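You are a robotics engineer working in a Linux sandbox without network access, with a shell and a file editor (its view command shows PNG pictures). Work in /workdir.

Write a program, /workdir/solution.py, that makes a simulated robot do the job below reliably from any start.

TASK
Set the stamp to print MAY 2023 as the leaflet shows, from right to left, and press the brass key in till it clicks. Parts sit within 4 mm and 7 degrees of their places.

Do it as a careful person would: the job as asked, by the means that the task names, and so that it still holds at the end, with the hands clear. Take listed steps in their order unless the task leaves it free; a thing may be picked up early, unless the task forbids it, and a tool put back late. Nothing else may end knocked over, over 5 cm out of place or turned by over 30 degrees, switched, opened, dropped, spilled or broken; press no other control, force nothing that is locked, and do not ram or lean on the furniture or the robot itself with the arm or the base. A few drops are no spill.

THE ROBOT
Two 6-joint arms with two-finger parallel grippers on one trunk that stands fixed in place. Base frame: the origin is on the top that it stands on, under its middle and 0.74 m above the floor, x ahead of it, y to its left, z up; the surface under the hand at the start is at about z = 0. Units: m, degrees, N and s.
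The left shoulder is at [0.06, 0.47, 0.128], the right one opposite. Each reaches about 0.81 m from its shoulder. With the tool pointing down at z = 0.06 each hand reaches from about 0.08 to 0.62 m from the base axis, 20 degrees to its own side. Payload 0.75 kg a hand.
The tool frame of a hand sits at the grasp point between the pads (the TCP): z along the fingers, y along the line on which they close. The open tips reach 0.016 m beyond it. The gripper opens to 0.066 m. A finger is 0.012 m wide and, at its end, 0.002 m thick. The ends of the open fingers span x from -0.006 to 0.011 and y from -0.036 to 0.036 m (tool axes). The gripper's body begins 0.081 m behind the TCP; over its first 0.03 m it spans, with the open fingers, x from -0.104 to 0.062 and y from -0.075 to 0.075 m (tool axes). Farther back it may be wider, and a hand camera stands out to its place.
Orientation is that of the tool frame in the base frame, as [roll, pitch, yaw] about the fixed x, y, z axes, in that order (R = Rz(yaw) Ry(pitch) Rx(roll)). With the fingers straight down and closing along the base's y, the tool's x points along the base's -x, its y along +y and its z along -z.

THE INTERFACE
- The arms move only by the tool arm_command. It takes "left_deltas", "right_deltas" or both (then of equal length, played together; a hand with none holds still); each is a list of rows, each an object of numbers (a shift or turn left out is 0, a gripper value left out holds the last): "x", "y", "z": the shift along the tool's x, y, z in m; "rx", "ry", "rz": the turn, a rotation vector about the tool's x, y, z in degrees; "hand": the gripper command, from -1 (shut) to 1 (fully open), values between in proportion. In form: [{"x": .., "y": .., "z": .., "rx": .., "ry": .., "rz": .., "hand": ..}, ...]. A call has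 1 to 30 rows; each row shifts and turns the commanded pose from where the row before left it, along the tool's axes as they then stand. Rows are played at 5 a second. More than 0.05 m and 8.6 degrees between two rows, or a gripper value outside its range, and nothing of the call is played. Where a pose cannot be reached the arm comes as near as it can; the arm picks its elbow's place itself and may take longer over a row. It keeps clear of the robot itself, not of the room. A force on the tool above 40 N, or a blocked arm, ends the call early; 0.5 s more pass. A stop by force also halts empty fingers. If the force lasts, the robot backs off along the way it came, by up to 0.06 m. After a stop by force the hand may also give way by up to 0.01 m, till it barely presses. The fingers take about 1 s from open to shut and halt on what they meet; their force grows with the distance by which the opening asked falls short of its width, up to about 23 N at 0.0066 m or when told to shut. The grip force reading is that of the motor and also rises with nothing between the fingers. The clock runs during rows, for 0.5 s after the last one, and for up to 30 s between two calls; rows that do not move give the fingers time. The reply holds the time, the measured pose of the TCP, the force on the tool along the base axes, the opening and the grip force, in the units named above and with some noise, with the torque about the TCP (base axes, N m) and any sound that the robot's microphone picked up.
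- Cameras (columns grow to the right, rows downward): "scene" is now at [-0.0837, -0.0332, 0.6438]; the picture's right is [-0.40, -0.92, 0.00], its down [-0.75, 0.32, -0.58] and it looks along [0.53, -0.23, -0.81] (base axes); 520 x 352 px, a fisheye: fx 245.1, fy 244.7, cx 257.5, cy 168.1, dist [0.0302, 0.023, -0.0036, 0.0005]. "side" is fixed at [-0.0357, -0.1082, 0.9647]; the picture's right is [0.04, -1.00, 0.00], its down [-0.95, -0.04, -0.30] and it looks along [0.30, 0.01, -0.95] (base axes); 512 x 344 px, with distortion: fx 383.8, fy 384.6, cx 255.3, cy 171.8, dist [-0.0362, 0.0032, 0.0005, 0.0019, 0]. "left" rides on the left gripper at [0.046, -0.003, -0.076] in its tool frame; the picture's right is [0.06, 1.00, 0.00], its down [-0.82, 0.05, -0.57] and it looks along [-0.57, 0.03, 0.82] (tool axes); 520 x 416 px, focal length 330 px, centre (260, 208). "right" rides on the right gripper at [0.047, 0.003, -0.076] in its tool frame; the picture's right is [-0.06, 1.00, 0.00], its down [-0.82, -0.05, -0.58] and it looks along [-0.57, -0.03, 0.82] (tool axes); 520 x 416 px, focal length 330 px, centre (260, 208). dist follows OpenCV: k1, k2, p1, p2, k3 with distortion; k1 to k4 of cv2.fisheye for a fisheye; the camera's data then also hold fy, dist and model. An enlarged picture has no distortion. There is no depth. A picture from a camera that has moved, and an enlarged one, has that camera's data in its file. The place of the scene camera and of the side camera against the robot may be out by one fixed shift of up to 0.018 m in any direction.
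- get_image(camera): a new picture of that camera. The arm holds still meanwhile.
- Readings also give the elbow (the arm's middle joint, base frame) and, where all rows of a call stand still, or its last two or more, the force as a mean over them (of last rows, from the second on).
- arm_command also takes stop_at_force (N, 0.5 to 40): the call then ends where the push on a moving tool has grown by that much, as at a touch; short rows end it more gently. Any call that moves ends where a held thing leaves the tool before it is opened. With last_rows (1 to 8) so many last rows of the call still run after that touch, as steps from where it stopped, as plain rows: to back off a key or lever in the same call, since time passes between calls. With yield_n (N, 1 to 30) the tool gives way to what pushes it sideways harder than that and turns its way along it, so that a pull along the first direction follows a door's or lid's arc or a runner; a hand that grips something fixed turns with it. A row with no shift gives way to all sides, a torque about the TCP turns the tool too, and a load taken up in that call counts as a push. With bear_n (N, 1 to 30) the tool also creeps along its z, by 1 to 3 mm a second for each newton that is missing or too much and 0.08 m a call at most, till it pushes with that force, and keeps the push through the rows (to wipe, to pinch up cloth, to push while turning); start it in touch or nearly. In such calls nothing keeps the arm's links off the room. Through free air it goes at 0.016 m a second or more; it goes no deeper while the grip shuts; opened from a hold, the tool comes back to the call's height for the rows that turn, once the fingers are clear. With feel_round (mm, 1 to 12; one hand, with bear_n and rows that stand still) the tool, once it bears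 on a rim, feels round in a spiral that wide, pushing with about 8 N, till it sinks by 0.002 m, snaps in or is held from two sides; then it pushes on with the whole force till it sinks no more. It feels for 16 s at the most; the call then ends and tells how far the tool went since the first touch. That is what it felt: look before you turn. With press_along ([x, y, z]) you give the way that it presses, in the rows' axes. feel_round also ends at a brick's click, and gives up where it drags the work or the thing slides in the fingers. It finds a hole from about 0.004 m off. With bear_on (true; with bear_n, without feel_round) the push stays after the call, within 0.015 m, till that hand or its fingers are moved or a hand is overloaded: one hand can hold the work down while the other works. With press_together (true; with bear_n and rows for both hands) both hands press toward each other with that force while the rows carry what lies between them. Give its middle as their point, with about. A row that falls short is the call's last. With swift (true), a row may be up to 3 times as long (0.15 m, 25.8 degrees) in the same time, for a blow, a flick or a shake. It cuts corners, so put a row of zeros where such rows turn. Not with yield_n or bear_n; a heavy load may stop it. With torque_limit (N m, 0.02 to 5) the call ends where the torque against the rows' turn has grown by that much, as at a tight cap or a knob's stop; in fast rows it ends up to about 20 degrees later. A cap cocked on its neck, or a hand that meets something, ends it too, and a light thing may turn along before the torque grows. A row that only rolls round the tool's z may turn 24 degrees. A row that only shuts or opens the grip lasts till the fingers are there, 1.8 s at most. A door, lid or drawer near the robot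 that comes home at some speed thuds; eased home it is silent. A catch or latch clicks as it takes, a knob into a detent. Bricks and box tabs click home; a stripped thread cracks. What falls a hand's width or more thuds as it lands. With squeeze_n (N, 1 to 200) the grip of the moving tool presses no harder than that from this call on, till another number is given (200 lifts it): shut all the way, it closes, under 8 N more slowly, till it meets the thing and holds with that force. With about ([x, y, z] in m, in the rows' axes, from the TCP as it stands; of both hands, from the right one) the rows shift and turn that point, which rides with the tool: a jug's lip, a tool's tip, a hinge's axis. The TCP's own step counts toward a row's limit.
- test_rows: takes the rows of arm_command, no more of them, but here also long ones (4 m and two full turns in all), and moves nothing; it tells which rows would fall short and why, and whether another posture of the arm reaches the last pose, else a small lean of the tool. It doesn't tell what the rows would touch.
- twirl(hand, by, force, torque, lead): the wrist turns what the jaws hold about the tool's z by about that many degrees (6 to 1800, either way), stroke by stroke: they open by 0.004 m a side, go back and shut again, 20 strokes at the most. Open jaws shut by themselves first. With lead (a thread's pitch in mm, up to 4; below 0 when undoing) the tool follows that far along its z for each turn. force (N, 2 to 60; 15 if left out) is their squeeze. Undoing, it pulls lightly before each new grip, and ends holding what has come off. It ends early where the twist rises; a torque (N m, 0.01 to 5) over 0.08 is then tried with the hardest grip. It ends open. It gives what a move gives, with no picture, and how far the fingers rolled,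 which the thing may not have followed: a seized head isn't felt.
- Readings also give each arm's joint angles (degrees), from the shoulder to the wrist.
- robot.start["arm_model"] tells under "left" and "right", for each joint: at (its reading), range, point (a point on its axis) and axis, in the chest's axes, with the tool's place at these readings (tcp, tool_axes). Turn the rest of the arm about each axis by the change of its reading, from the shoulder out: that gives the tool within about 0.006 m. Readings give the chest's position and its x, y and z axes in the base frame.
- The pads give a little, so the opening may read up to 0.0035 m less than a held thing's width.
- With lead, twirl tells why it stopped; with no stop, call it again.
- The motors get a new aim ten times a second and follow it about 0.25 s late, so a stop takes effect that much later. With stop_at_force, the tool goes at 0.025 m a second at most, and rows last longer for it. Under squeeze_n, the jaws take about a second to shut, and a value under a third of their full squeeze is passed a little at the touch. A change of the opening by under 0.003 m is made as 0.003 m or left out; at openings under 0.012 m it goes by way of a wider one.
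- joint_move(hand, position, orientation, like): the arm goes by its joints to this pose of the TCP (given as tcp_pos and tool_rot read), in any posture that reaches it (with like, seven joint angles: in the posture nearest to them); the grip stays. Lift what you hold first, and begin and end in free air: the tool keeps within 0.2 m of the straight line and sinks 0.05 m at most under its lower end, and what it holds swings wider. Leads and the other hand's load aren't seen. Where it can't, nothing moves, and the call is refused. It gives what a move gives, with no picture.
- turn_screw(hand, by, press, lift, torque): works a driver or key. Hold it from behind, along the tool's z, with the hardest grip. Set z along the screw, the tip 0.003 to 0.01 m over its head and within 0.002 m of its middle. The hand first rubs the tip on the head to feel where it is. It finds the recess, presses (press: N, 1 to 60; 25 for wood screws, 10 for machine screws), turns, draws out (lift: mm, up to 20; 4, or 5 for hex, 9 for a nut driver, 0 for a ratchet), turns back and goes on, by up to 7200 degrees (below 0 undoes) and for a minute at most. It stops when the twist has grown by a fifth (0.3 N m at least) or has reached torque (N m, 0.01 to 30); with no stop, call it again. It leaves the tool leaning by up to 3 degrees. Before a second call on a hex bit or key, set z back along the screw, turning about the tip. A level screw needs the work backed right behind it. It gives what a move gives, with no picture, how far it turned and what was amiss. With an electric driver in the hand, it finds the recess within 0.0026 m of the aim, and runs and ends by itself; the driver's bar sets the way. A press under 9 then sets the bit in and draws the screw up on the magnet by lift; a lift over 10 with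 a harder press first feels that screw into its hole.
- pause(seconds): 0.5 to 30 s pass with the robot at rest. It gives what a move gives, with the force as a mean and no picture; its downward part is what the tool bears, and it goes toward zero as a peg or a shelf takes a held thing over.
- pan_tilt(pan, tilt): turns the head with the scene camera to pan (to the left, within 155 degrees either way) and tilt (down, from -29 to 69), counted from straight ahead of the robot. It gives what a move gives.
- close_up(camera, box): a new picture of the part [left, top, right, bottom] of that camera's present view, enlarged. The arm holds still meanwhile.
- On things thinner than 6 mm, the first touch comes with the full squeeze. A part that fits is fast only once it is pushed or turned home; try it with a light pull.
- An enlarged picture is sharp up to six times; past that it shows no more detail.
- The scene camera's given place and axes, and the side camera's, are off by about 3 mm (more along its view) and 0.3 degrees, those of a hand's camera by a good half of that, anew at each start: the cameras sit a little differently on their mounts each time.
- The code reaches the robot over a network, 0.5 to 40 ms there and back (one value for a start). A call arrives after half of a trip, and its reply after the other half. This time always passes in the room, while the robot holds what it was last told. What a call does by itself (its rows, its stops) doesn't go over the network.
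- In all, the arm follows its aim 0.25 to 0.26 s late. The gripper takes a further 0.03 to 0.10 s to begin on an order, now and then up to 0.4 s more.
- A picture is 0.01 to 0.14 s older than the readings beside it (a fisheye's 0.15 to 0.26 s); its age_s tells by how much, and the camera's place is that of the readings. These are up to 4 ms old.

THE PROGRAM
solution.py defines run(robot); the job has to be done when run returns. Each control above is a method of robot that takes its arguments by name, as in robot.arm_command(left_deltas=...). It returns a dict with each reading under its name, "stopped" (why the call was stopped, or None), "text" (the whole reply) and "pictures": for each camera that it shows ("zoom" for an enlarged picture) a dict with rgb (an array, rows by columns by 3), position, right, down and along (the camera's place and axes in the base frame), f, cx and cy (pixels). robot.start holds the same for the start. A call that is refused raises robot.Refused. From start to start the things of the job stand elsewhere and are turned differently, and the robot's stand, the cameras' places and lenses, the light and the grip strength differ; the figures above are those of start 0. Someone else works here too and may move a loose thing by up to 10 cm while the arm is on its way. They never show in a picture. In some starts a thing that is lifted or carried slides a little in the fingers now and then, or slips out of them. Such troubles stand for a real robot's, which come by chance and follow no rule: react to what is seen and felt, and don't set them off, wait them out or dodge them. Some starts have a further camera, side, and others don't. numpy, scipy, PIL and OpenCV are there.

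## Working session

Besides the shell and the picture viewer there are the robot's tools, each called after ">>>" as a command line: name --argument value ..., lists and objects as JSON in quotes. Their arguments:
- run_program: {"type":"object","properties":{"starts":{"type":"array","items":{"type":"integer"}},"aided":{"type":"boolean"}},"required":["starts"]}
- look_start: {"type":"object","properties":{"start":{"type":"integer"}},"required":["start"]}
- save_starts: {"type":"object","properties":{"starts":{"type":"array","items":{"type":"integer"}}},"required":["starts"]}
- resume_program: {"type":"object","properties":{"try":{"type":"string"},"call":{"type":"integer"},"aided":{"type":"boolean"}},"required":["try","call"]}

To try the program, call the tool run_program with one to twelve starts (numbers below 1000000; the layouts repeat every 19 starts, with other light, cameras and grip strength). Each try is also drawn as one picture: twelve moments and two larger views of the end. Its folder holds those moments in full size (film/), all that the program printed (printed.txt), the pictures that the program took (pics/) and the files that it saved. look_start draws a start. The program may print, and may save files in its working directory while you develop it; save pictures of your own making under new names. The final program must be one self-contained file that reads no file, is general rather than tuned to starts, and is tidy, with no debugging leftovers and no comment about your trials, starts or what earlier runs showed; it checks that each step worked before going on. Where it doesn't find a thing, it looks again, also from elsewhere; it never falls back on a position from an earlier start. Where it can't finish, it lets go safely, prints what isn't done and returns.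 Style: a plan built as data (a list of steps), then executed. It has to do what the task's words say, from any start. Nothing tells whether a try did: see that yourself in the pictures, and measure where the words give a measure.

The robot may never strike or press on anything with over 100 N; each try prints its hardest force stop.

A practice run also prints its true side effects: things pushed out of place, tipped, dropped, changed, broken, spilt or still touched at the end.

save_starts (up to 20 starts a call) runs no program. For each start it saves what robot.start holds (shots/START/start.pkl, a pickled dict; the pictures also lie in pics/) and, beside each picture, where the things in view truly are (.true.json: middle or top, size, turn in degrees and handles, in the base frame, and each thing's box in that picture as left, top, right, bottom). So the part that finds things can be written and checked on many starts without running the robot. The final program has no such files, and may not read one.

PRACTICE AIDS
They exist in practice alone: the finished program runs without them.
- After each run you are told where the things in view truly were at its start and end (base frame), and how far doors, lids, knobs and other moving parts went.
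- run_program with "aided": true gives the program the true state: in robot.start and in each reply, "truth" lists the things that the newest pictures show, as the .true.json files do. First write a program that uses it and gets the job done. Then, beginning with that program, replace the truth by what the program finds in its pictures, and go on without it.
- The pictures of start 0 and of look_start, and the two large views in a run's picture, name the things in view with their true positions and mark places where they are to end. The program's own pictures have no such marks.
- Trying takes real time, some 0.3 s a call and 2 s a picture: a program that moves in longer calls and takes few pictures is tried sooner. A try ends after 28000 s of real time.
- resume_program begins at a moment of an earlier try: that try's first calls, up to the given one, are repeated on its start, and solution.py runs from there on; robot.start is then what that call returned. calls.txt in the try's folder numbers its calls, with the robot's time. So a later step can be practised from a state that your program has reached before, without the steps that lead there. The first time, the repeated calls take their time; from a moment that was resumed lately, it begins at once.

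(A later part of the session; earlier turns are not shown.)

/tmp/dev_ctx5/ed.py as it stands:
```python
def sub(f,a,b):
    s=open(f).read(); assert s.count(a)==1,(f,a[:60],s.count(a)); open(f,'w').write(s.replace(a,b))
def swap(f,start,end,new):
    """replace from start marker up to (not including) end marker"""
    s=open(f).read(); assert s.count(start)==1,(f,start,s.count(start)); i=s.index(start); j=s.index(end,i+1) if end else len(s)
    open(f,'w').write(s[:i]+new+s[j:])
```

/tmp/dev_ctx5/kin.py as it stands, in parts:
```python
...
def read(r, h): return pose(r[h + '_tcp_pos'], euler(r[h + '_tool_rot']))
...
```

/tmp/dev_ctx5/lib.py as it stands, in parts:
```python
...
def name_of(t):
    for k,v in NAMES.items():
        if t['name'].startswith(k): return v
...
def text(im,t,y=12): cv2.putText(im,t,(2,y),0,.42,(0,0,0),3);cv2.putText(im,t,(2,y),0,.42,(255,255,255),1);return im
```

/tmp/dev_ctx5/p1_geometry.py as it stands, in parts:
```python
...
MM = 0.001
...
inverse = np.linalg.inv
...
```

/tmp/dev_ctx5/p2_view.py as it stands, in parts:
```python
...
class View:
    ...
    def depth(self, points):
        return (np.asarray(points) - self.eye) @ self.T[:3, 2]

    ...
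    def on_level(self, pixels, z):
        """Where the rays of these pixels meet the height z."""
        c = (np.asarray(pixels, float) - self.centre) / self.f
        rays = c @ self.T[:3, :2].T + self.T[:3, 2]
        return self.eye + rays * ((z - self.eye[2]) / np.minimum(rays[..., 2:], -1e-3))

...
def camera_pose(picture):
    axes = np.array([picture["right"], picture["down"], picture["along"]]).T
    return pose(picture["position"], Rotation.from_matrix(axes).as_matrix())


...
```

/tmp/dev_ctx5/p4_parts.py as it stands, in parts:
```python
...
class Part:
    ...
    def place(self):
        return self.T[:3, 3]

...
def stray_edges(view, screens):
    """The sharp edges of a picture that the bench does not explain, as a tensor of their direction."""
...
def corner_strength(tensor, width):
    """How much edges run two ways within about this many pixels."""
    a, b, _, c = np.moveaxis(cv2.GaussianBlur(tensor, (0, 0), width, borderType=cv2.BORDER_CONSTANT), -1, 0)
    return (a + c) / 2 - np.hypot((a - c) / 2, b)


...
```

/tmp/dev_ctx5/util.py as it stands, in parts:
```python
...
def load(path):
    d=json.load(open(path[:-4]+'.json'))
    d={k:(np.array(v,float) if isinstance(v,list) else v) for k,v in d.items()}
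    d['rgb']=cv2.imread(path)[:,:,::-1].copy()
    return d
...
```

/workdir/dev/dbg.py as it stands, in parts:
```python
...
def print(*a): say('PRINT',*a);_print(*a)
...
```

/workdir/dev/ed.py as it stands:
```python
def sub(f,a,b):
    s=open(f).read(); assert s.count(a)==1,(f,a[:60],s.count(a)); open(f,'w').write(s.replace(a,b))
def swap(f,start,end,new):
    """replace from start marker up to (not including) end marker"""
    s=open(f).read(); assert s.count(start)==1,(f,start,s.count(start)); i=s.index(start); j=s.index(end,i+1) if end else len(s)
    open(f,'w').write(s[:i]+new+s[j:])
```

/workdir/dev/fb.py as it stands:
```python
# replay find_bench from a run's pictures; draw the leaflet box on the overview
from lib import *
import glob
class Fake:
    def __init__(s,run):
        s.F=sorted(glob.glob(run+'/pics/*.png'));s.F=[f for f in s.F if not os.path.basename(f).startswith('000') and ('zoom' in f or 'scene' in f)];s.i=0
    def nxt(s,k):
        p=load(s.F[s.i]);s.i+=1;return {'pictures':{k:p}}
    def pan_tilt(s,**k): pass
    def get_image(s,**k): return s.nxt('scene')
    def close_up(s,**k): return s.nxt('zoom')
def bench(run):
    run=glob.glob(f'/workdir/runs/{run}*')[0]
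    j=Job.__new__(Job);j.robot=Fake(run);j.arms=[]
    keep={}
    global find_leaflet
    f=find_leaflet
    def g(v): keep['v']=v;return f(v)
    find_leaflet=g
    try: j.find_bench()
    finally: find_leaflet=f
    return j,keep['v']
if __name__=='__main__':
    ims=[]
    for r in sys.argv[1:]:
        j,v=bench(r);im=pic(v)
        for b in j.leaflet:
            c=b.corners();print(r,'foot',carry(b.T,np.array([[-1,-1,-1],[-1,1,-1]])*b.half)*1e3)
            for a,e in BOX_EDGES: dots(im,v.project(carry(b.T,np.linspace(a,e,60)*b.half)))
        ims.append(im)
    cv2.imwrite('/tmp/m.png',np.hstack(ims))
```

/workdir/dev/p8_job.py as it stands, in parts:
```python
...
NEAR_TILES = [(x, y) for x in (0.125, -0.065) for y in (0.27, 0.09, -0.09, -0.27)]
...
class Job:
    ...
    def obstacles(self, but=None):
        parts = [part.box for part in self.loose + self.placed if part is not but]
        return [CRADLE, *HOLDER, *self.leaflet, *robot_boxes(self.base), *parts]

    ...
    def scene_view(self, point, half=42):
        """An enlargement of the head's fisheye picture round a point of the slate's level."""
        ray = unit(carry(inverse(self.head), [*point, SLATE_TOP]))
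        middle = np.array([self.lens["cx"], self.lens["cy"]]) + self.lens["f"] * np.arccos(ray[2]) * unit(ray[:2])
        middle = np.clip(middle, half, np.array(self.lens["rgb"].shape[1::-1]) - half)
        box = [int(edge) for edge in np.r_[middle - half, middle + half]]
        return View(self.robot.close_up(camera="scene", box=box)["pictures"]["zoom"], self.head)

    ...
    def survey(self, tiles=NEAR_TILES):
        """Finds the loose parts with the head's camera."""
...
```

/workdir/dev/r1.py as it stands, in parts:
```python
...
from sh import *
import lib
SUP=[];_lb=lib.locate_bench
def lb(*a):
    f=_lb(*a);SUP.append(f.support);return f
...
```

View /tmp/m.png

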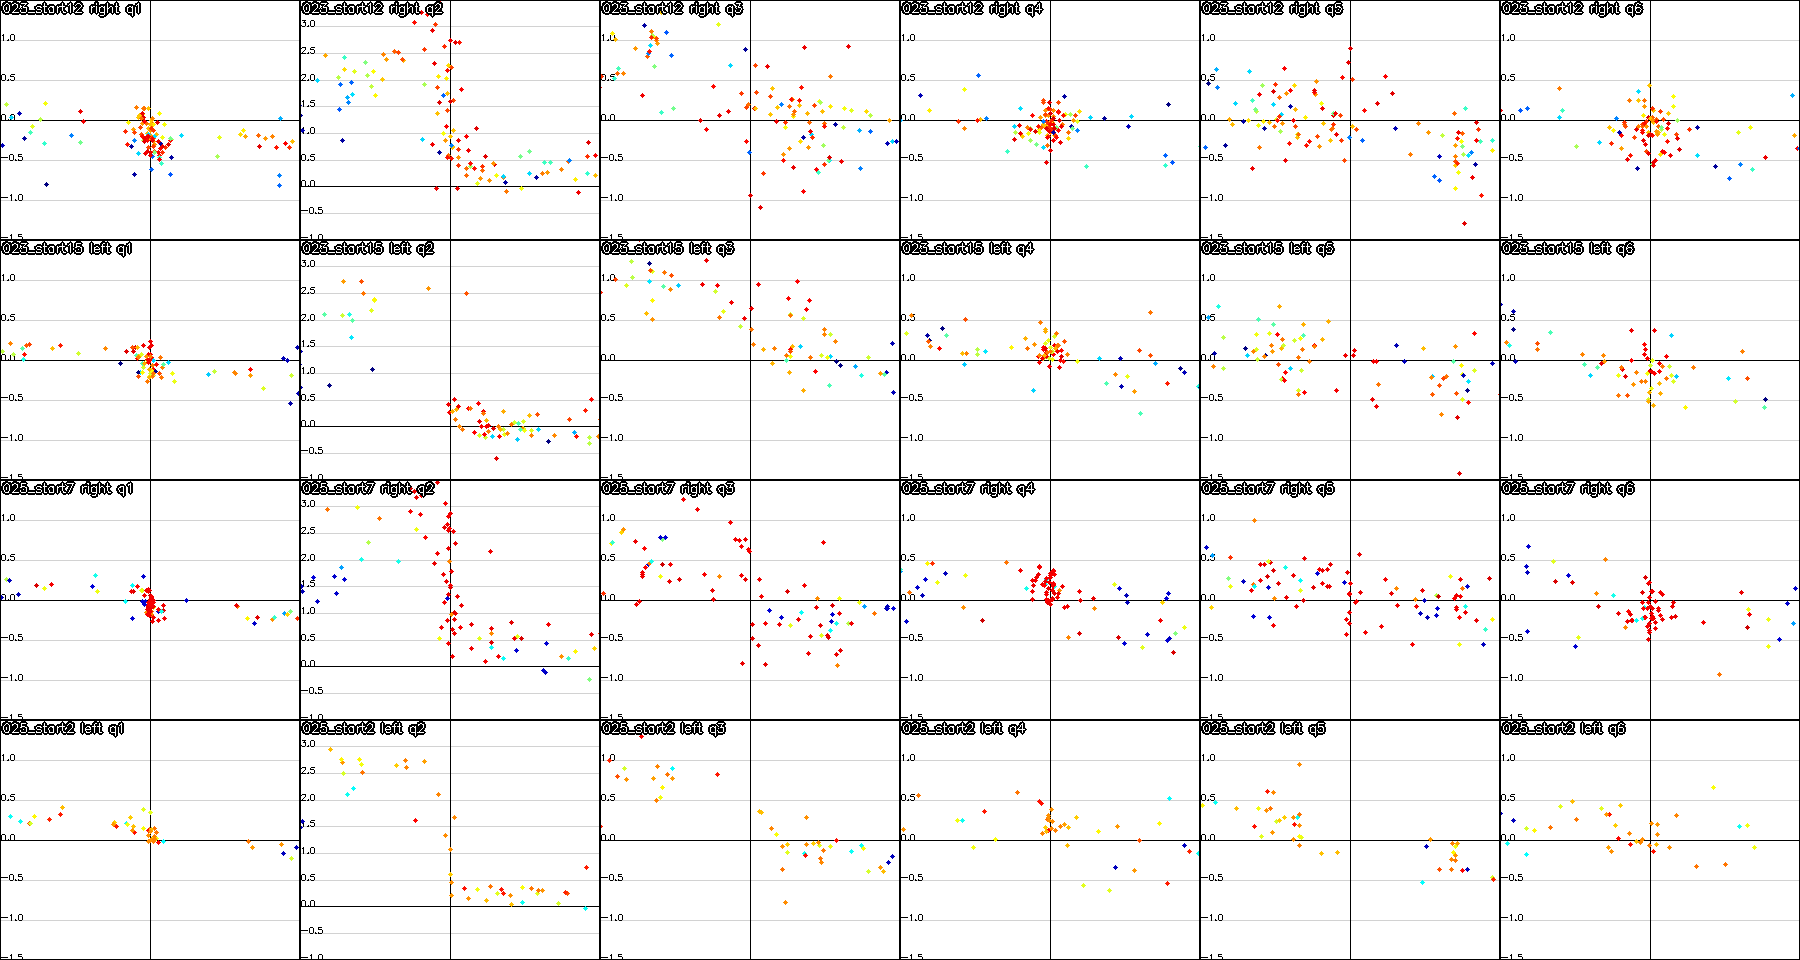

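```bash
cd /workdir/dev; python3 - <<'E'
from ed import *
sub('fb.py',"    global find_leaflet\n    f=find_leaflet\n","    import lib\n    f=lib.find_leaflet\n")
sub('fb.py',"    find_leaflet=g\n","    lib.find_leaflet=g\n")
sub('fb.py',"finally: find_leaflet=f","finally: lib.find_leaflet=f")
E
python3 fb.py 027_start24 027_start22 && echo ok
```

```text
027_start24 foot [[ 170.03 -210.28  -16.91]
 [ 174.48  234.5   -16.91]]
027_start22 foot [[ 188.61 -230.3   -16.91]
 [ 210.89  215.38  -16.91]]
ok
```

View /tmp/m.png

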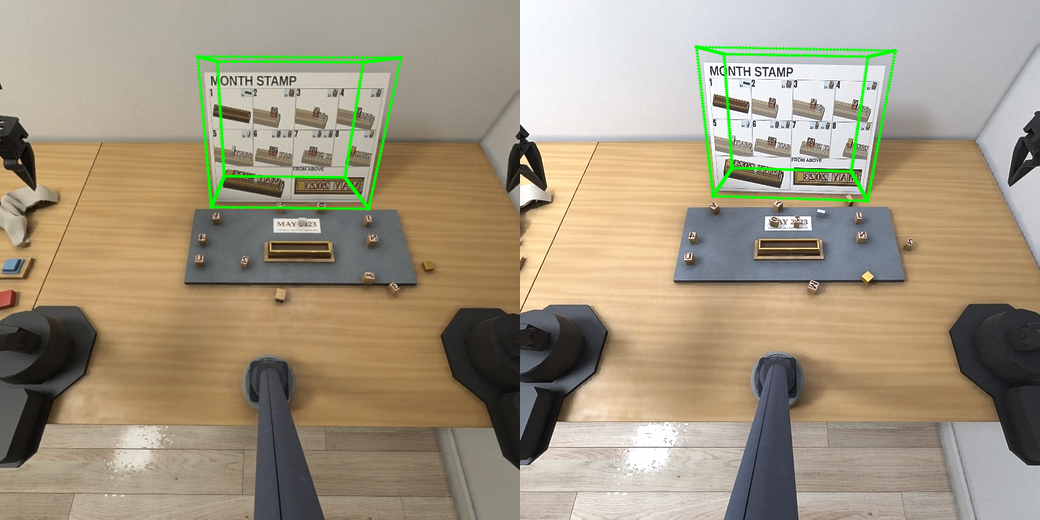

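```bash
cd /workdir/runs; awk '/^\[4(15|9)/{f=1} f' 027_start24/dbg.txt | cut -c1-170 | head -24; cat > /tmp/d.py <<'E'
import pickle,glob,numpy as np
np.set_printoptions(precision=1,suppress=True,linewidth=200)
M=pickle.load(open('/workdir/runs/027_start24/moves.pkl','rb'))
for m in M:
    if 358<m['n']<412: print(m['n'],m['side'],'aim',np.degrees(m['aim']),'q',np.degrees(m['joints']),'tip',m['tip'][:3,3]*1e3,'F',m['force'])
E
python3 /tmp/d.py
```

```text
[49s #41]   locate 0.93 [-2.4  0.1  1.9  1.  -0.1  0.2]
[56s #45]   locate 0.94 [-3.1 -0.7 -1.9 -0.2 -0.2 -0.4]
[72s #55] calibrated right [-0.4  0.4 -0.1 -0.2  0.3  2. ] [ -2.7 -15.3  -0.6   0.1  -0.3  -0. ] [ 0.4 -0.7  3.1  0.  -0.  -0.1]
[76s #64] survey U(-30,235|1.37) 4(30,236|0.85) N(30,-181|1.00) A(96,207|0.79) Y(-74,-153|1.33) 2(-34,129|0.64) J(90,-180|0.89) key~(-31,-310|0.59) M~(-111,47|0.54) 3(-93
[90s #68] inspect right M -> M 0.88 up [-1. -0. -0.] [-111.4   46.    10. ] moved [-0.1 -0.6 -0. ] {'N': -0.29, 'U': -0.37, 'A': -0.32} ERR [-0.4 -1.  -0. ] tilt 90 yaw 7
[103s #77]   shut right 0.0198 29.1
[105s #80]   held M 0.20>0.54 slid [-0.  -0.1  1.   1.1] at [-111.1   43.4  113.1] lean 0 ERR [-0.1 -0.6  0.1] tilt 90 yaw 77.0
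[111s #85]   held M 0.54>0.52 slid [-0.  -0.2  0.2  0.3] at [92.1 -0.3 44.8] lean -1 ERR [ 0.1  0.7 -1.2] tilt 91 yaw -180.0
[117s #89]   settle False 4 [ 0.7  1.6  3.4  0.  -0.1 -0. ]
[126s #96] inspect right M -> N 0.52 up [ 0.  1. -0.] [90.  -8.9 24. ] moved [-0.  -8.9  0. ] {'U': -0.37, 'A': -0.06, 'Y': -0.28, 'M': -0.15} ERR [ 60.  171.1  -2.4] til
[145s #109]   settle False 10 [ 2.8 -4.  -3.9 -2.7  2.6 -1.6]
[158s #120]   settle False 10 [-4.6 -5.3 -6.6 -2.7  3.7 -0.9]
[159s #121]   shut right 0.0198 29.0
[161s #124]   held N -0.93>-0.21 slid [-0.5  0.  -0.4 -0.9] at [ 94.4  -8.3 109.6] lean -55 ERR [ 64.4 171.7  83.2] tilt 0 yaw -91.0
[181s #136]   settle False 10 [ 6.7 -4.1  6.  -2.2  1.1 -2.4]
[181s #137]   held N -0.21>-0.01 slid [-0.2  0.1  0.2  0.3] at [83.9  3.6 39.6] lean 41 ERR [ 53.9 183.6  13.2] tilt 0 yaw -91.0
[186s #141]   settle False 4 [ 6.  -4.9 -1.4 -2.8  1.4 -2.4]
[193s #152] survey U(-30,235|1.38) N(30,-180|0.98) 4(29,236|0.85) A(96,208|0.76) Y(-74,-153|1.33) 2(-34,130|0.75) J(90,-180|0.91) key~(-31,-310|0.57) M(84,5|1.12) 3(-94,-
[208s #157] inspect right M -> M 1.43 up [0. 0. 1.] [84.5  5.  26.4] moved [0.8 0.1 0. ] {} ERR [ 0.5 -0.   0. ] tilt 0 yaw 2.0
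[226s #170]   settle False 10 [ 3.6  4.9  9.4 -1.1  1.  -0.1]
[240s #181]   settle False 10 [ 3.1  3.8  8.7 -1.4  1.1 -0.2]
[241s #182]   shut right 0.0248 28.8
[242s #183] PRINT the fingers did not shut on the M; looking again
[246s #193] survey U(-30,235|1.37) N(30,-181|1.01) 4(30,236|0.87) A(96,208|0.76) Y(-74,-153|1.30) 2(-34,129|0.67) J(90,-180|0.90) key~(-31,-310|0.58) M~(87,1|0.84) 3(-93,
360 right aim [ 50.5  12.2  97.5   0.3  68.4 -71.1] q [ 49.9  10.8 102.8   0.5  62.7 -72.3] tip [ -17.2 -132.5   91.5] F [-4.5 -6.9 -1.7]
362 right aim [ 50.9  16.1 100.4  -0.   62.5 -70. ] q [ 50.6  15.2 105.    0.2  56.8 -71. ] tip [ -16.9 -127.3   54.8] F [-3.8 -6.   0.5]
363 right aim [ 50.8  17.  101.3   0.1  60.9 -70. ] q [ 50.5  16.2 105.9   0.6  55.1 -70.9] tip [ -17.8 -127.7   44.4] F [-6.2 -6.7 -1.5]
364 right aim [ 50.8  16.8 101.   -0.2  61.4 -70.2] q [ 50.4  16.4 105.7   0.1  55.5 -71.1] tip [ -16.3 -128.8   44.8] F [-5.2 -6.3 -1.8]
365 right aim [ 50.9  16.9 100.9  -0.1  61.5 -70.1] q [ 50.6  16.3 105.6   0.2  55.7 -71. ] tip [ -17.4 -128.3   45.3] F [-4.3 -6.5 -2.7]
366 right aim [ 50.8  16.9 100.8   0.   61.5 -70.2] q [ 50.6  16.3 105.7   0.3  55.6 -71. ] tip [ -17.7 -128.1   45. ] F [-4.3 -5.6 -2.7]
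367 right aim [ 50.7  16.9 100.8   0.   61.5 -70.1] q [ 50.5  16.3 105.6   0.4  55.6 -71.1] tip [ -17.5 -128.1   45.1] F [-5.6 -5.3 -1.4]
368 right aim [ 50.7  16.9 100.8  -0.1  61.5 -70.1] q [ 50.5  16.4 105.2   0.1  56.1 -70.8] tip [ -16.3 -128.2   46.6] F [-5.8 -7.  -1.4]
369 right aim [ 50.7  16.9 100.8   0.1  61.6 -70.2] q [ 50.4  16.4 105.2   0.3  56.2 -71.1] tip [ -16.8 -128.5   46.2] F [-5.5 -7.1 -1.3]
370 right aim [ 50.8  16.9 100.9   0.1  61.6 -70.1] q [ 50.5  16.4 105.4   0.4  56.1 -71.1] tip [ -17.8 -128.2   45.6] F [-3.8 -5.9 -2.3]
371 right aim [ 50.8  16.9 100.8   0.   61.6 -70.1] q [ 50.4  16.4 105.5   0.4  55.9 -71.2] tip [ -17.  -128.7   45.3] F [-6.2 -6.4 -0.4]
373 right aim [ 50.9  19.5 103.1  -0.1  56.7 -70.7] q [ 50.7  19.3 106.8  -0.   51.  -71.4] tip [ -14.4 -124.4   22.6] F [-3.5 -4.7  0.7]
374 right aim [ 50.7  19.9 103.2   0.2  56.  -71.3] q [ 50.5  19.7 107.4   0.4  50.3 -72. ] tip [ -15.4 -125.9   17.9] F [-6.2 -6.3  0.1]
375 right aim [ 50.8  19.8 103.4   0.1  55.9 -71.2] q [ 50.5  19.7 107.6   0.2  50.2 -71.9] tip [ -15.8 -127.2   16.7] F [-2.2 -3.4 -3.3]
376 right aim [ 50.8  19.7 103.4   0.1  55.9 -71.2] q [ 50.6  19.3 107.7   0.3  50.2 -71.8] tip [ -16.3 -126.1   19.2] F [ 0.6 -0.5 -5.8]
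377 right aim [ 50.7  19.9 103.4   0.1  55.9 -71.4] q [ 50.5  19.7 107.7   0.3  49.8 -72.3] tip [ -15.6 -126.3   16.7] F [-5.6 -5.8 -0.7]
378 right aim [ 50.7  19.9 103.4   0.1  55.8 -71.1] q [ 50.4  19.8 107.7   0.4  50.1 -72.2] tip [ -16.1 -127.5   15.9] F [-3.  -3.2 -4.1]
379 right aim [ 50.8  19.8 103.4   0.   55.9 -70.9] q [ 50.5  19.4 107.6   0.1  50.1 -71.6] tip [ -15.1 -126.8   18.6] F [ 0.6 -0.1 -7. ]
380 right aim [ 50.8  20.  103.4   0.1  55.9 -71.2] q [ 50.6  19.7 107.6   0.3  49.8 -72. ] tip [ -15.6 -125.7   16.6] F [-5.2 -6.7  0.6]
381 right aim [ 50.8  19.9 103.4   0.1  55.8 -71.1] q [ 50.3  19.5 107.9   0.4  49.7 -72.4] tip [ -15.2 -127.1   17.1] F [-1.1  0.5 -6.1]
382 right aim [ 50.9  20.  103.4  -0.   55.8 -70.7] q [ 50.6  19.7 107.6   0.   49.9 -71.9] tip [ -15.  -126.4   17. ] F [-5.6 -6.6 -0.2]
385 right aim [ 50.9  11.5  96.7  -0.   69.3 -70.8] q [ 50.5   9.5 102.4   0.   63.8 -71.7] tip [ -19.2 -131.5  101. ] F [-0.5 -0.5 -6.2]
388 right aim [ 50.3  10.9  99.2   0.5  67.7 -56.9] q [ 49.9   9.2 104.4   0.9  62.  -58.1] tip [ -22.2 -136.3   92.9] F [7.4 7.2 1.7]
389 right aim [ 50.8  16.5 104.1   0.3  58.1 -55.8] q [ 50.5  16.  108.3   0.5  52.5 -56.7] tip [ -21.3 -131.8   35.6] F [1.2 1.2 4.8]
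390 right aim [ 50.7  17.7 104.6   0.4  56.5 -56. ] q [ 50.3  17.2 109.1   0.7  50.5 -57.2] tip [ -21.6 -132.4   25. ] F [-6.6 -6.4 -0.1]
391 right aim [ 50.7  17.7 104.7   0.2  56.4 -55.8] q [ 50.4  17.5 109.    0.5  50.6 -56.8] tip [ -21.2 -132.8   23.9] F [-5.7 -7.7 -0.8]
392 right aim [ 50.7  17.7 104.7   0.3  56.4 -55.9] q [ 50.2  17.6 109.3   0.8  50.6 -57.2] tip [ -22.5 -134.4   22.2] F [-1.9 -0.7 -5.4]
393 right aim [ 50.9  17.6 104.7   0.1  56.4 -55.6] q [ 50.4  17.1 109.1   0.5  50.8 -57. ] tip [ -21.8 -132.9   25.8] F [-0.6 -1.9 -6.5]
394 right aim [ 50.8  17.7 104.7   0.2  56.4 -55.6] q [ 50.4  17.3 109.2   0.5  50.4 -56.7] tip [ -21.9 -133.    24. ] F [-5.7 -6.8 -1.2]
395 right aim [ 50.8  17.7 104.8   0.2  56.4 -55.8] q [ 50.4  17.4 109.    0.6  50.8 -56.9] tip [ -21.8 -133.    24.6] F [-4.7 -6.6 -0.6]
396 right aim [ 50.7  17.7 104.7   0.2  56.5 -55.8] q [ 50.4  17.5 109.1   0.6  50.7 -56.8] tip [ -21.6 -133.2   23.7] F [-6.  -6.2 -0.7]
397 right aim [ 50.7  17.6 104.8   0.3  56.4 -55.9] q [ 50.3  17.5 109.    0.6  50.9 -57. ] tip [ -22.  -133.8   23.8] F [-1.1 -1.6 -5.5]
398 right aim [ 50.7  17.5 104.8   0.3  56.4 -55.9] q [ 50.3  17.  109.    0.5  50.9 -57. ] tip [ -21.1 -133.5   26.4] F [-1.1 -1.5 -6.7]
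400 right aim [ 50.8  19.6 106.1   0.3  53.1 -55.9] q [ 50.3  18.4 109.6   0.6  47.9 -57. ] tip [ -18.5 -129.6   16.4] F [ -8.4 -13.   16.5]
401 right aim [ 50.8  20.1 105.9   0.3  52.7 -56. ] q [ 50.4  18.7 109.4   0.6  47.5 -57.1] tip [ -17.1 -127.    15.6] F [ -8.6 -12.6  16.8]
402 right aim [ 50.6  20.2 105.9   0.3  52.5 -56.1] q [ 50.4  19.  109.2   0.7  47.2 -57.2] tip [ -15.9 -125.2   14.8] F [-7.9 -8.2 17.1]
403 right aim [ 50.5  20.2 106.1   0.3  52.3 -56.1] q [ 50.4  18.9 109.5   0.8  46.3 -56.9] tip [ -15.1 -124.4   14.5] F [-6.9 -7.2 14.8]
405 right aim [ 50.5  10.2  98.5   0.1  66.3 -55.9] q [ 49.8   8.3 104.    0.6  60.7 -57.3] tip [ -16.5 -131.3  100.6] F [ 0.   0.5 -6. ]
407 right aim [ 47.1   7.9 100.5   0.2  69.7 -59.9] q [ 46.5   6.  105.8   0.6  64.1 -61.1] tip [ -16.4 -160.3  104.1] F [ 6.1  7.7 -0.9]
```

```bash
cd /workdir/runs; sed -i 's/358<m\[.n.\]<412/78<m["n"]<112/' /tmp/d.py; python3 /tmp/d.py; sed -n 94,102p 027_start24/calls.txt; cat > /tmp/d2.py <<'E'
import pickle,glob,sys,numpy as np
np.set_printoptions(precision=1,suppress=True,linewidth=200)
for r in sorted(glob.glob(f'/workdir/runs/{sys.argv[1]}*')):
    M=pickle.load(open(r+'/moves.pkl','rb'))
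    for side in('left','right'):
        D=np.array([np.degrees(m['joints']-m['aim']) for m in M if m['side']==side])
        print(r[-11:],side,len(D),'first',np.median(D[:30],0),'last',np.median(D[-30:],0),'p95',np.percentile(abs(D),95,0))
E
python3 /tmp/d2.py 027
```

```text
79 right aim [73.3 31.4 67.9  0.3 79.1 84.3] q [73.2 32.7 68.7  0.2 78.8 84.3] tip [-111.    43.6  107.1] F [-0.1  0.4 -5.8]
82 right aim [ 50.   43.4  50.7   0.8  83.2 -41.9] q [ 50.1  44.5  51.3   0.9  83.4 -41.5] tip [87.9 -0.8 98.8] F [-9.7 -9.6 -2. ]
83 right aim [ 50.   45.5  57.    0.8  74.6 -42.1] q [ 49.9  46.5  57.5   0.9  74.5 -42.2] tip [90.9  0.3 48.4] F [2.3 2.4 3.6]
84 right aim [ 50.   46.   57.8   0.8  73.4 -42. ] q [ 49.9  46.9  58.4   0.9  73.2 -42.2] tip [90.6  0.2 40.4] F [2.4 2.6 3.6]
86 right aim [ 50.1  47.   59.5   0.9  70.7 -42. ] q [ 50.2  46.9  59.3   0.9  70.7 -41.9] tip [92.1  5.7 35.4] F [ 4.7  5.8 17.1]
87 right aim [ 49.8  48.   60.4   1.1  70.  -42.2] q [ 50.2  46.9  59.9   1.4  69.5 -42.3] tip [92.1  7.6 32.8] F [ 1.2  6.1 20. ]
88 right aim [ 49.6  48.3  60.8   0.8  70.4 -42.1] q [ 50.   47.1  60.4   1.   70.1 -42.3] tip [91.   1.3 27.9] F [ 2.3  7.7 20.2]
89 right aim [ 49.6  48.1  61.1   0.8  69.9 -42.1] q [ 49.9  48.   61.3   1.1  69.2 -42.2] tip [89.  -1.3 15.4] F [-2.8  0.7 13.1]
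91 right aim [ 49.6  43.8  50.3   0.7  85.  -41.9] q [ 49.4  41.5  57.5   1.1  79.4 -42.6] tip [ 86.  -12.5  91.8] F [-1.1 -0.9 -5.6]
93 right aim [  38.2   28.4   78.4   19.2   59.  -104.7] q [  37.5   27.7   83.    21.7   54.8 -108.4] tip [104.2 -52.3  93.2] F [10.1  8.8  0.3]
98 right aim [ 34.8  26.1  94.2  63.9  43.1 -98.9] q [  33.9   26.4   97.5   69.2   42.7 -106.4] tip [87.4 -9.9 99.4] F [ 9.1  5.7 -2. ]
100 right aim [  35.5   31.4   95.5   70.1   41.1 -107.8] q [  34.8   32.2   98.3   76.4   40.9 -116.3] tip [85.6 -1.1 56.6] F [-7.4 -5.1  1.6]
101 right aim [  35.5   31.2   95.4   70.6   40.5 -108.5] q [  34.8   32.1   98.6   77.2   40.5 -117.1] tip [86.6 -0.9 57.4] F [ 0.5 -1.7 -5.9]
102 right aim [  35.5   31.1   95.4   70.6   40.4 -108.4] q [  34.8   31.9   98.4   76.5   40.3 -116.2] tip [87.4 -1.5 58.2] F [-0.8 -1.2 -5.4]
103 right aim [  35.5   31.    95.3   70.4   40.4 -108.1] q [  34.8   31.8   98.4   76.7   40.5 -116.6] tip [87.2 -1.  59.2] F [-1.8 -0.2 -6.1]
104 right aim [  35.5   31.6   95.5   71.3   40.1 -109.3] q [  34.8   32.4   98.2   77.1   40.2 -117.2] tip [89.4 -0.3 56.5] F [-8. -6.  1.]
105 right aim [  35.5   31.2   95.4   70.8   40.1 -108.6] q [  34.8   32.1   98.4   77.    40.2 -117. ] tip [88.4 -1.1 57.4] F [ 0.   0.  -6.1]
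106 right aim [  35.6   31.    95.5   70.6   40.2 -108.4] q [  34.8   31.9   98.6   77.2   40.5 -117.2] tip [87.  -1.3 58.5] F [-0.5 -0.5 -5.7]
107 right aim [  35.6   30.9   95.4   70.4   40.1 -108.2] q [  34.8   31.8   98.4   76.8   40.3 -116.6] tip [87.9 -0.7 59.9] F [-1.  -1.2 -6.3]
108 right aim [  35.6   31.5   95.5   71.3   39.9 -109.3] q [  34.8   32.4   98.4   77.7   39.9 -117.7] tip [89.5 -0.2 55.8] F [-7.4 -4.5  0.9]
109 right aim [  35.5   31.2   95.5   70.9   40.2 -108.8] q [  34.8   32.3   98.5   77.6   40.4 -117.6] tip [87.3 -0.2 56.6] F [-1.9 -0.4 -6.7]
111 right aim [  35.5   34.6   96.3   75.8   38.9 -115.3] q [  34.8   35.7   98.6   82.1   39.3 -123.5] tip [92.3  1.  33.5] F [-4.9 -4.7  3.2]
94 125.6 s arm_command
95 125.6 s get_image
96 125.7 s close_up
97 127.1 s test_rows
98 129.7 s arm_command
99 130.8 s arm_command
100 132.5 s arm_command
101 133.8 s arm_command
102 135.1 s arm_command
027_start20 left 163 first [ 0.1  1.3  0.4  0.  -0.  -0. ] last [ 0.2  1.3  0.5 -0.1 -0.1  0.1] p95 [0.3 1.5 0.7 0.4 0.5 0.5]
027_start20 right 94 first [-0.   0.9  0.6 -0.  -0.4  0.1] last [-0.1  1.2  0.6  0.1 -0.4 -0.2] p95 [0.3 1.5 1.  0.4 0.7 0.6]
027_start22 left 206 first [0.1 1.5 0.1 0.  0.2 0. ] last [ 0.3  1.6  0.  -0.1  0.2  0.3] p95 [0.4 2.2 0.7 0.6 0.8 0.6]
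027_start22 right 175 first [-0.   1.2  0.4 -0.  -0.1 -0.1] last [-0.1  1.3  0.1 -0.3 -0.  -0.1] p95 [0.3 1.8 0.7 0.5 0.5 0.4]
027_start24 left 48 first [-0.1  1.3  0.5  0.2 -0.1  0.1] last [-0.2  1.5  0.5  0.2 -0.2  0.1] p95 [0.5 1.8 0.9 0.7 0.6 0.9]
027_start24 right 424 first [-0.1  0.9  0.5  0.2 -0.1 -0.2] last [-0.2 -0.3  4.   0.3 -5.7 -0.9] p95 [0.7 2.6 6.8 6.1 6.1 8. ]
027_start25 left 252 first [-0.   1.1  0.5  0.  -0.1 -0.1] last [-0.1  1.   0.8  0.3 -0.2 -0.3] p95 [0.3 1.7 1.  0.5 0.6 0.8]
027_start25 right 108 first [ 0.1  1.   0.2 -0.1  0.1  0.1] last [ 0.   1.3  0.1 -0.1 -0.   0.1] p95 [0.3 1.7 0.6 0.6 0.4 0.5]
027_start28 left 152 first [ 0.1  1.1  0.5 -0.1 -0.   0.2] last [ 0.1  1.2  0.5 -0.1 -0.2  0.4] p95 [0.3 1.7 1.1 0.4 0.5 0.7]
027_start28 right 164 first [ 0.   0.9  0.5 -0.1 -0.2 -0.1] last [ 0.2  1.2  0.6 -0.  -0.4 -0. ] p95 [0.3 1.8 1.2 0.3 0.7 0.5]
027_start40 left 182 first [0.1 0.9 0.4 0.1 0.  0. ] last [-0.   1.2  0.6  0.1 -0.2 -0.2] p95 [0.3 1.8 1.  0.5 0.5 0.5]
027_start40 right 218 first [0.  1.3 0.2 0.  0.1 0.1] last [-0.2  1.2  0.2 -0.3  0.3 -0.1] p95 [0.4 2.  0.7 0.5 0.6 0.7]
```

```bash
cd /workdir; cat > solution.py <<'E'
def run(robot):
    print(robot.start['text'][:900])
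    for rows in ([{'hand':0.06}],[{}]*2):
        r=robot.arm_command(right_deltas=rows)
        print('---',[l for l in r['text'].split('\n') if not l.startswith(('left','chest','head'))])
E
```

```text
(no output)
```

>>> resume_program --try "027_start24" --call 89

```text
start 24: the program ran to its end; ended at 120 s after 2 calls; force stops 0; side effects: none; picture: runs/028_start24/film.png
truly, at the start (base frame, m): letter m block middle [0.189, -0.028, 0.01], turned 77.0 degrees; letter a block middle [0.396, 0.132, 0.027], turned 97.0 degrees; letter y block middle [0.227, -0.228, 0.027], turned 174.0 degrees; blank spacer middle [0.39, -0.088, 0.025], turned 174.0 degrees; figure two block middle [0.432, -0.033, 0.027], turned 154.0 degrees; figure zero block middle [0.432, -0.139, 0.027], turned 174.0 degrees; figure two block middle [0.266, 0.054, 0.027], turned -107.0 degrees; figure three block middle [0.207, -0.285, 0.013], turned -57.0 degrees; locking key middle [0.269, -0.385, 0.007], turned 5.0 degrees; type holder middle [0.3, -0.075, 0.03], turned -90.0 degrees; typesetting slate middle [0.33, -0.075, 0.011], turned -90.0 degrees; letter u block middle [0.27, 0.16, 0.027], turned -88.0 degrees; figure four block middle [0.33, 0.16, 0.027], turned -92.0 degrees; stamp leaflet middle [0.569, -0.063, 0.133], turned -90.0 degrees; letter n block middle [0.33, -0.255, 0.027], turned -91.0 degrees; letter j block middle [0.39, -0.255, 0.027], turned -89.0 degrees
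truly, at the end (base frame, m): letter m block middle [0.389, -0.084, 0.024], turned 179.0 degrees; letter a block middle [0.396, 0.132, 0.027], turned 97.0 degrees; letter y block middle [0.227, -0.228, 0.027], turned 174.0 degrees; blank spacer middle [0.389, -0.114, 0.025], turned -177.0 degrees; figure two block middle [0.432, -0.033, 0.027], turned 154.0 degrees; figure zero block middle [0.432, -0.139, 0.027], turned 174.0 degrees; figure two block middle [0.266, 0.054, 0.027], turned -107.0 degrees; figure three block middle [0.207, -0.285, 0.013], turned -57.0 degrees; locking key middle [0.269, -0.385, 0.007], turned 5.0 degrees; typesetting slate middle [0.33, -0.075, 0.011], turned -90.0 degrees; type holder middle [0.3, -0.075, 0.03], turned -90.0 degrees; stamp leaflet middle [0.569, -0.063, 0.133], turned -90.0 degrees; letter j block middle [0.39, -0.255, 0.027], turned -89.0 degrees; letter n block middle [0.33, -0.255, 0.027], turned -91.0 degrees; figure four block middle [0.33, 0.16, 0.027], turned -92.0 degrees; letter u block middle [0.27, 0.16, 0.027], turned -88.0 degrees
t: 117.4
left_tcp_pos: [0.2731, 0.4413, 0.2734]
left_tool_rot: [179.8, 1.0, -180.0]
left_contact_force: [0.6, -0.3, 0.1]
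left_moment: [0.0, -0.02, -0.02]
left_opening: 0.066
left_grasp_force: 0.0
left_joint angles: [7.9, -27.1, 0.0, 107.4, -0.3, 98.9, 7.9]
left_elbow: [-0.0229, 0.482, 0.4218]
right_tcp_pos: [0.3888, -0.073, 0.0339]
right_tool_rot: [-179.8, 1.8, -88.2]
right_contact_force: [-1.7, -0.1, 13.6]
right_moment: [0.24, -0.13, 0.02]
right_opening: 0.0198
right_grasp_force: 29.1
right_joint angles: [50.0, 36.8, 0.0, 72.5, 1.1, 69.4, -42.3]
right_elbow: [0.206, -0.2961, 0.333]
right joints allow a turn about the tool's z of: [210.0, -130.0]
chest position: [-0.0001, -0.0001, 0.128]
chest axes: [[1.0, 0.0, 0.0002], [0.0, 1.0, 0.0], [-0.0002, 0.0, 1.0]]
head pan, tilt: [0.0, 60.0]
--- ['t: 119.1', 'right_tcp_pos: [0.389, -0.0731, 0.0341]', 'right_tool_rot: [-179.8, 1.7, -88.1]', 'right_contact_force: [-0.3, -1.0, 0.0]', 'right_mean force: [-0.3, -0.48, 0.11]', 'right_moment: [0.07, 0.01, 0.03]', 'right_opening: 0.035', 'right_grasp_force: 0.0', 'right_joint angles: [49.9, 36.8, 0.0, 72.4, 1.0, 69.4, -42.3]', 'right_elbow: [0.206, -0.2961, 0.333]', "right hand out of reach, approached as far as the arm can: row 1 (row 1: the arm can't take that pose from this posture; short by 0.0 m and 3.0 degrees)", "right joints allow a turn about the tool's z of: [210.0, -130.0]"]
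--- ['t: 120.0', 'right_tcp_pos: [0.389, -0.0731, 0.0341]', 'right_tool_rot: [-179.8, 1.7, -88.1]', 'right_contact_force: [0.4, -2.0, 0.2]', 'right_mean force: [-0.19, -0.75, -0.19]', 'right_moment: [0.07, 0.03, -0.01]', 'right_opening: 0.035', 'right_grasp_force: 0.0', 'right_joint angles: [50.0, 36.8, 0.0, 72.4, 1.0, 69.4, -42.3]', 'right_elbow: [0.206, -0.2961, 0.333]', "right joints allow a turn about the tool's z of: [210.0, -130.0]"]
```

```bash
cd /workdir/dev; cat > sv.py <<'E'
# replay find_bench + first survey of runs; compare with the layout's truth
from lib import *
import lib,glob,json,fb
from multiprocessing import Pool
def truth(s):
    T={}
    for f in sorted(glob.glob(f'/workdir/shots/{s%19}/pics/*.true.json')):
        d=json.load(open(f))
        for t in (d if isinstance(d,list) else d['things']): T[(t['name'],tuple(t['centre']))]=t
    h=([np.array(t['centre'][:2])-[.03,.235] for t in T.values() if 'four' in t['name']]+[t['centre'][:2] for t in T.values() if 'type holder' in t['name']])[0]
    return [(name_of(t),np.array(t['centre'])-[*h,0],t.get('tilt',0)) for t in T.values() if name_of(t)]
def setup(run):
    j,v=fb.bench(run);j.loose=[];j.placed=[];j.active=None
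    base=j.head@inverse(camera_pose(j.lens))
    Job.base=property(lambda s:base)
    return j
def one(run):
    j=setup(run);t=time.time();j.survey();t=time.time()-t
    out=[];left=list(j.loose)
    for n,p,tilt in truth(int(run.split('start')[1])):
        c=[q for q in left if np.linalg.norm(q.place-p)<.012]
        if not c: out.append(f'MISS {n}{"~" if tilt>30 else ""}({p[0]*1e3:.0f},{p[1]*1e3:.0f})');continue
        q=c[0];left.remove(q)
        if q.name!=n and (tilt<30 or q.odds.get(n,-1)<-.25): out.append(f'{n}{"~" if tilt>30 else ""}as{q.name}({p[0]*1e3:.0f},{p[1]*1e3:.0f}|{q.score:.2f},{q.odds.get(n,-9):.2f})')
    out+=[f'FALSE {q.name}({q.place[0]*1e3:.0f},{q.place[1]*1e3:.0f}|{q.score:.2f})' for q in left]
    return f'{run} L{int(run.split("start")[1])%19} {t:.0f}s '+' '.join(out)
if __name__=='__main__':
    runs=[os.path.basename(r) for a in sys.argv[1:] for r in sorted(glob.glob(f'/workdir/runs/{a}*')) if os.path.exists(r+'/dbg.txt') and 'survey' in open(r+'/dbg.txt').read()]
    with Pool(2) as P:
        for l in P.imap(one,runs): print(l,flush=True)
E
export OMP_NUM_THREADS=1; time python3 sv.py 01 02
```

```text
020_start12 L12 13s 
020_start2 L2 13s 
023_start0 L0 9s 
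023_start12 L12 12s 
023_start15 L15 13s 
023_start8 L8 9s 
024_start15 L15 15s 
024_start2 L2 15s 
024_start7 L7 10s 
024_start9 L9 10s 
025_start1 L1 23s FALSE spacer(284,217|0.15) FALSE spacer(181,196|0.16) FALSE spacer(256,211|0.28)
025_start2 L2 12s 
025_start3 L3 17s 
025_start6 L6 11s 
025_start7 L7 17s 
025_start9 L9 12s 
027_start20 L1 12s 
027_start22 L3 32s 
027_start24 L5 12s MISS spacer(90,-13) MISS 2(132,42) MISS 0(132,-64) FALSE U(-30,235|1.37) FALSE 4(30,236|0.85)
027_start25 L6 24s 
027_start28 L9 19s MISS 2(23,-220) FALSE 2(96,-214|0.77)
027_start40 L2 13s 
real	2m55.357s
user	5m34.219s
sys	0m1.635s
```

```bash
cd /workdir/dev; cat > sv2.py <<'E'
from sv import *
j=setup(sys.argv[1]);views=[j.scene_view(p) for p in NEAR_TILES];ims=[];maps=[]
for k in map(int,sys.argv[2:]):
    v=views[k];v.log-=j.tint;t=stray_edges(v,j.obstacles());w=9*MM*v.f/v.depth(v.on_level(v.size/2,0));s=corner_strength(t,w)
    ims.append(pic(v));m=np.uint8(np.clip(np.dstack([(t[...,0]+t[...,3])*120]*2+[s*2500]),0,255));maps.append(text(m,f'{s.max():.3f}'))
cv2.imwrite('/tmp/m.png',np.vstack([np.hstack(ims),np.hstack(maps)]))
E
python3 sv2.py 027_start24 1 2
```

```text
(no output)
```

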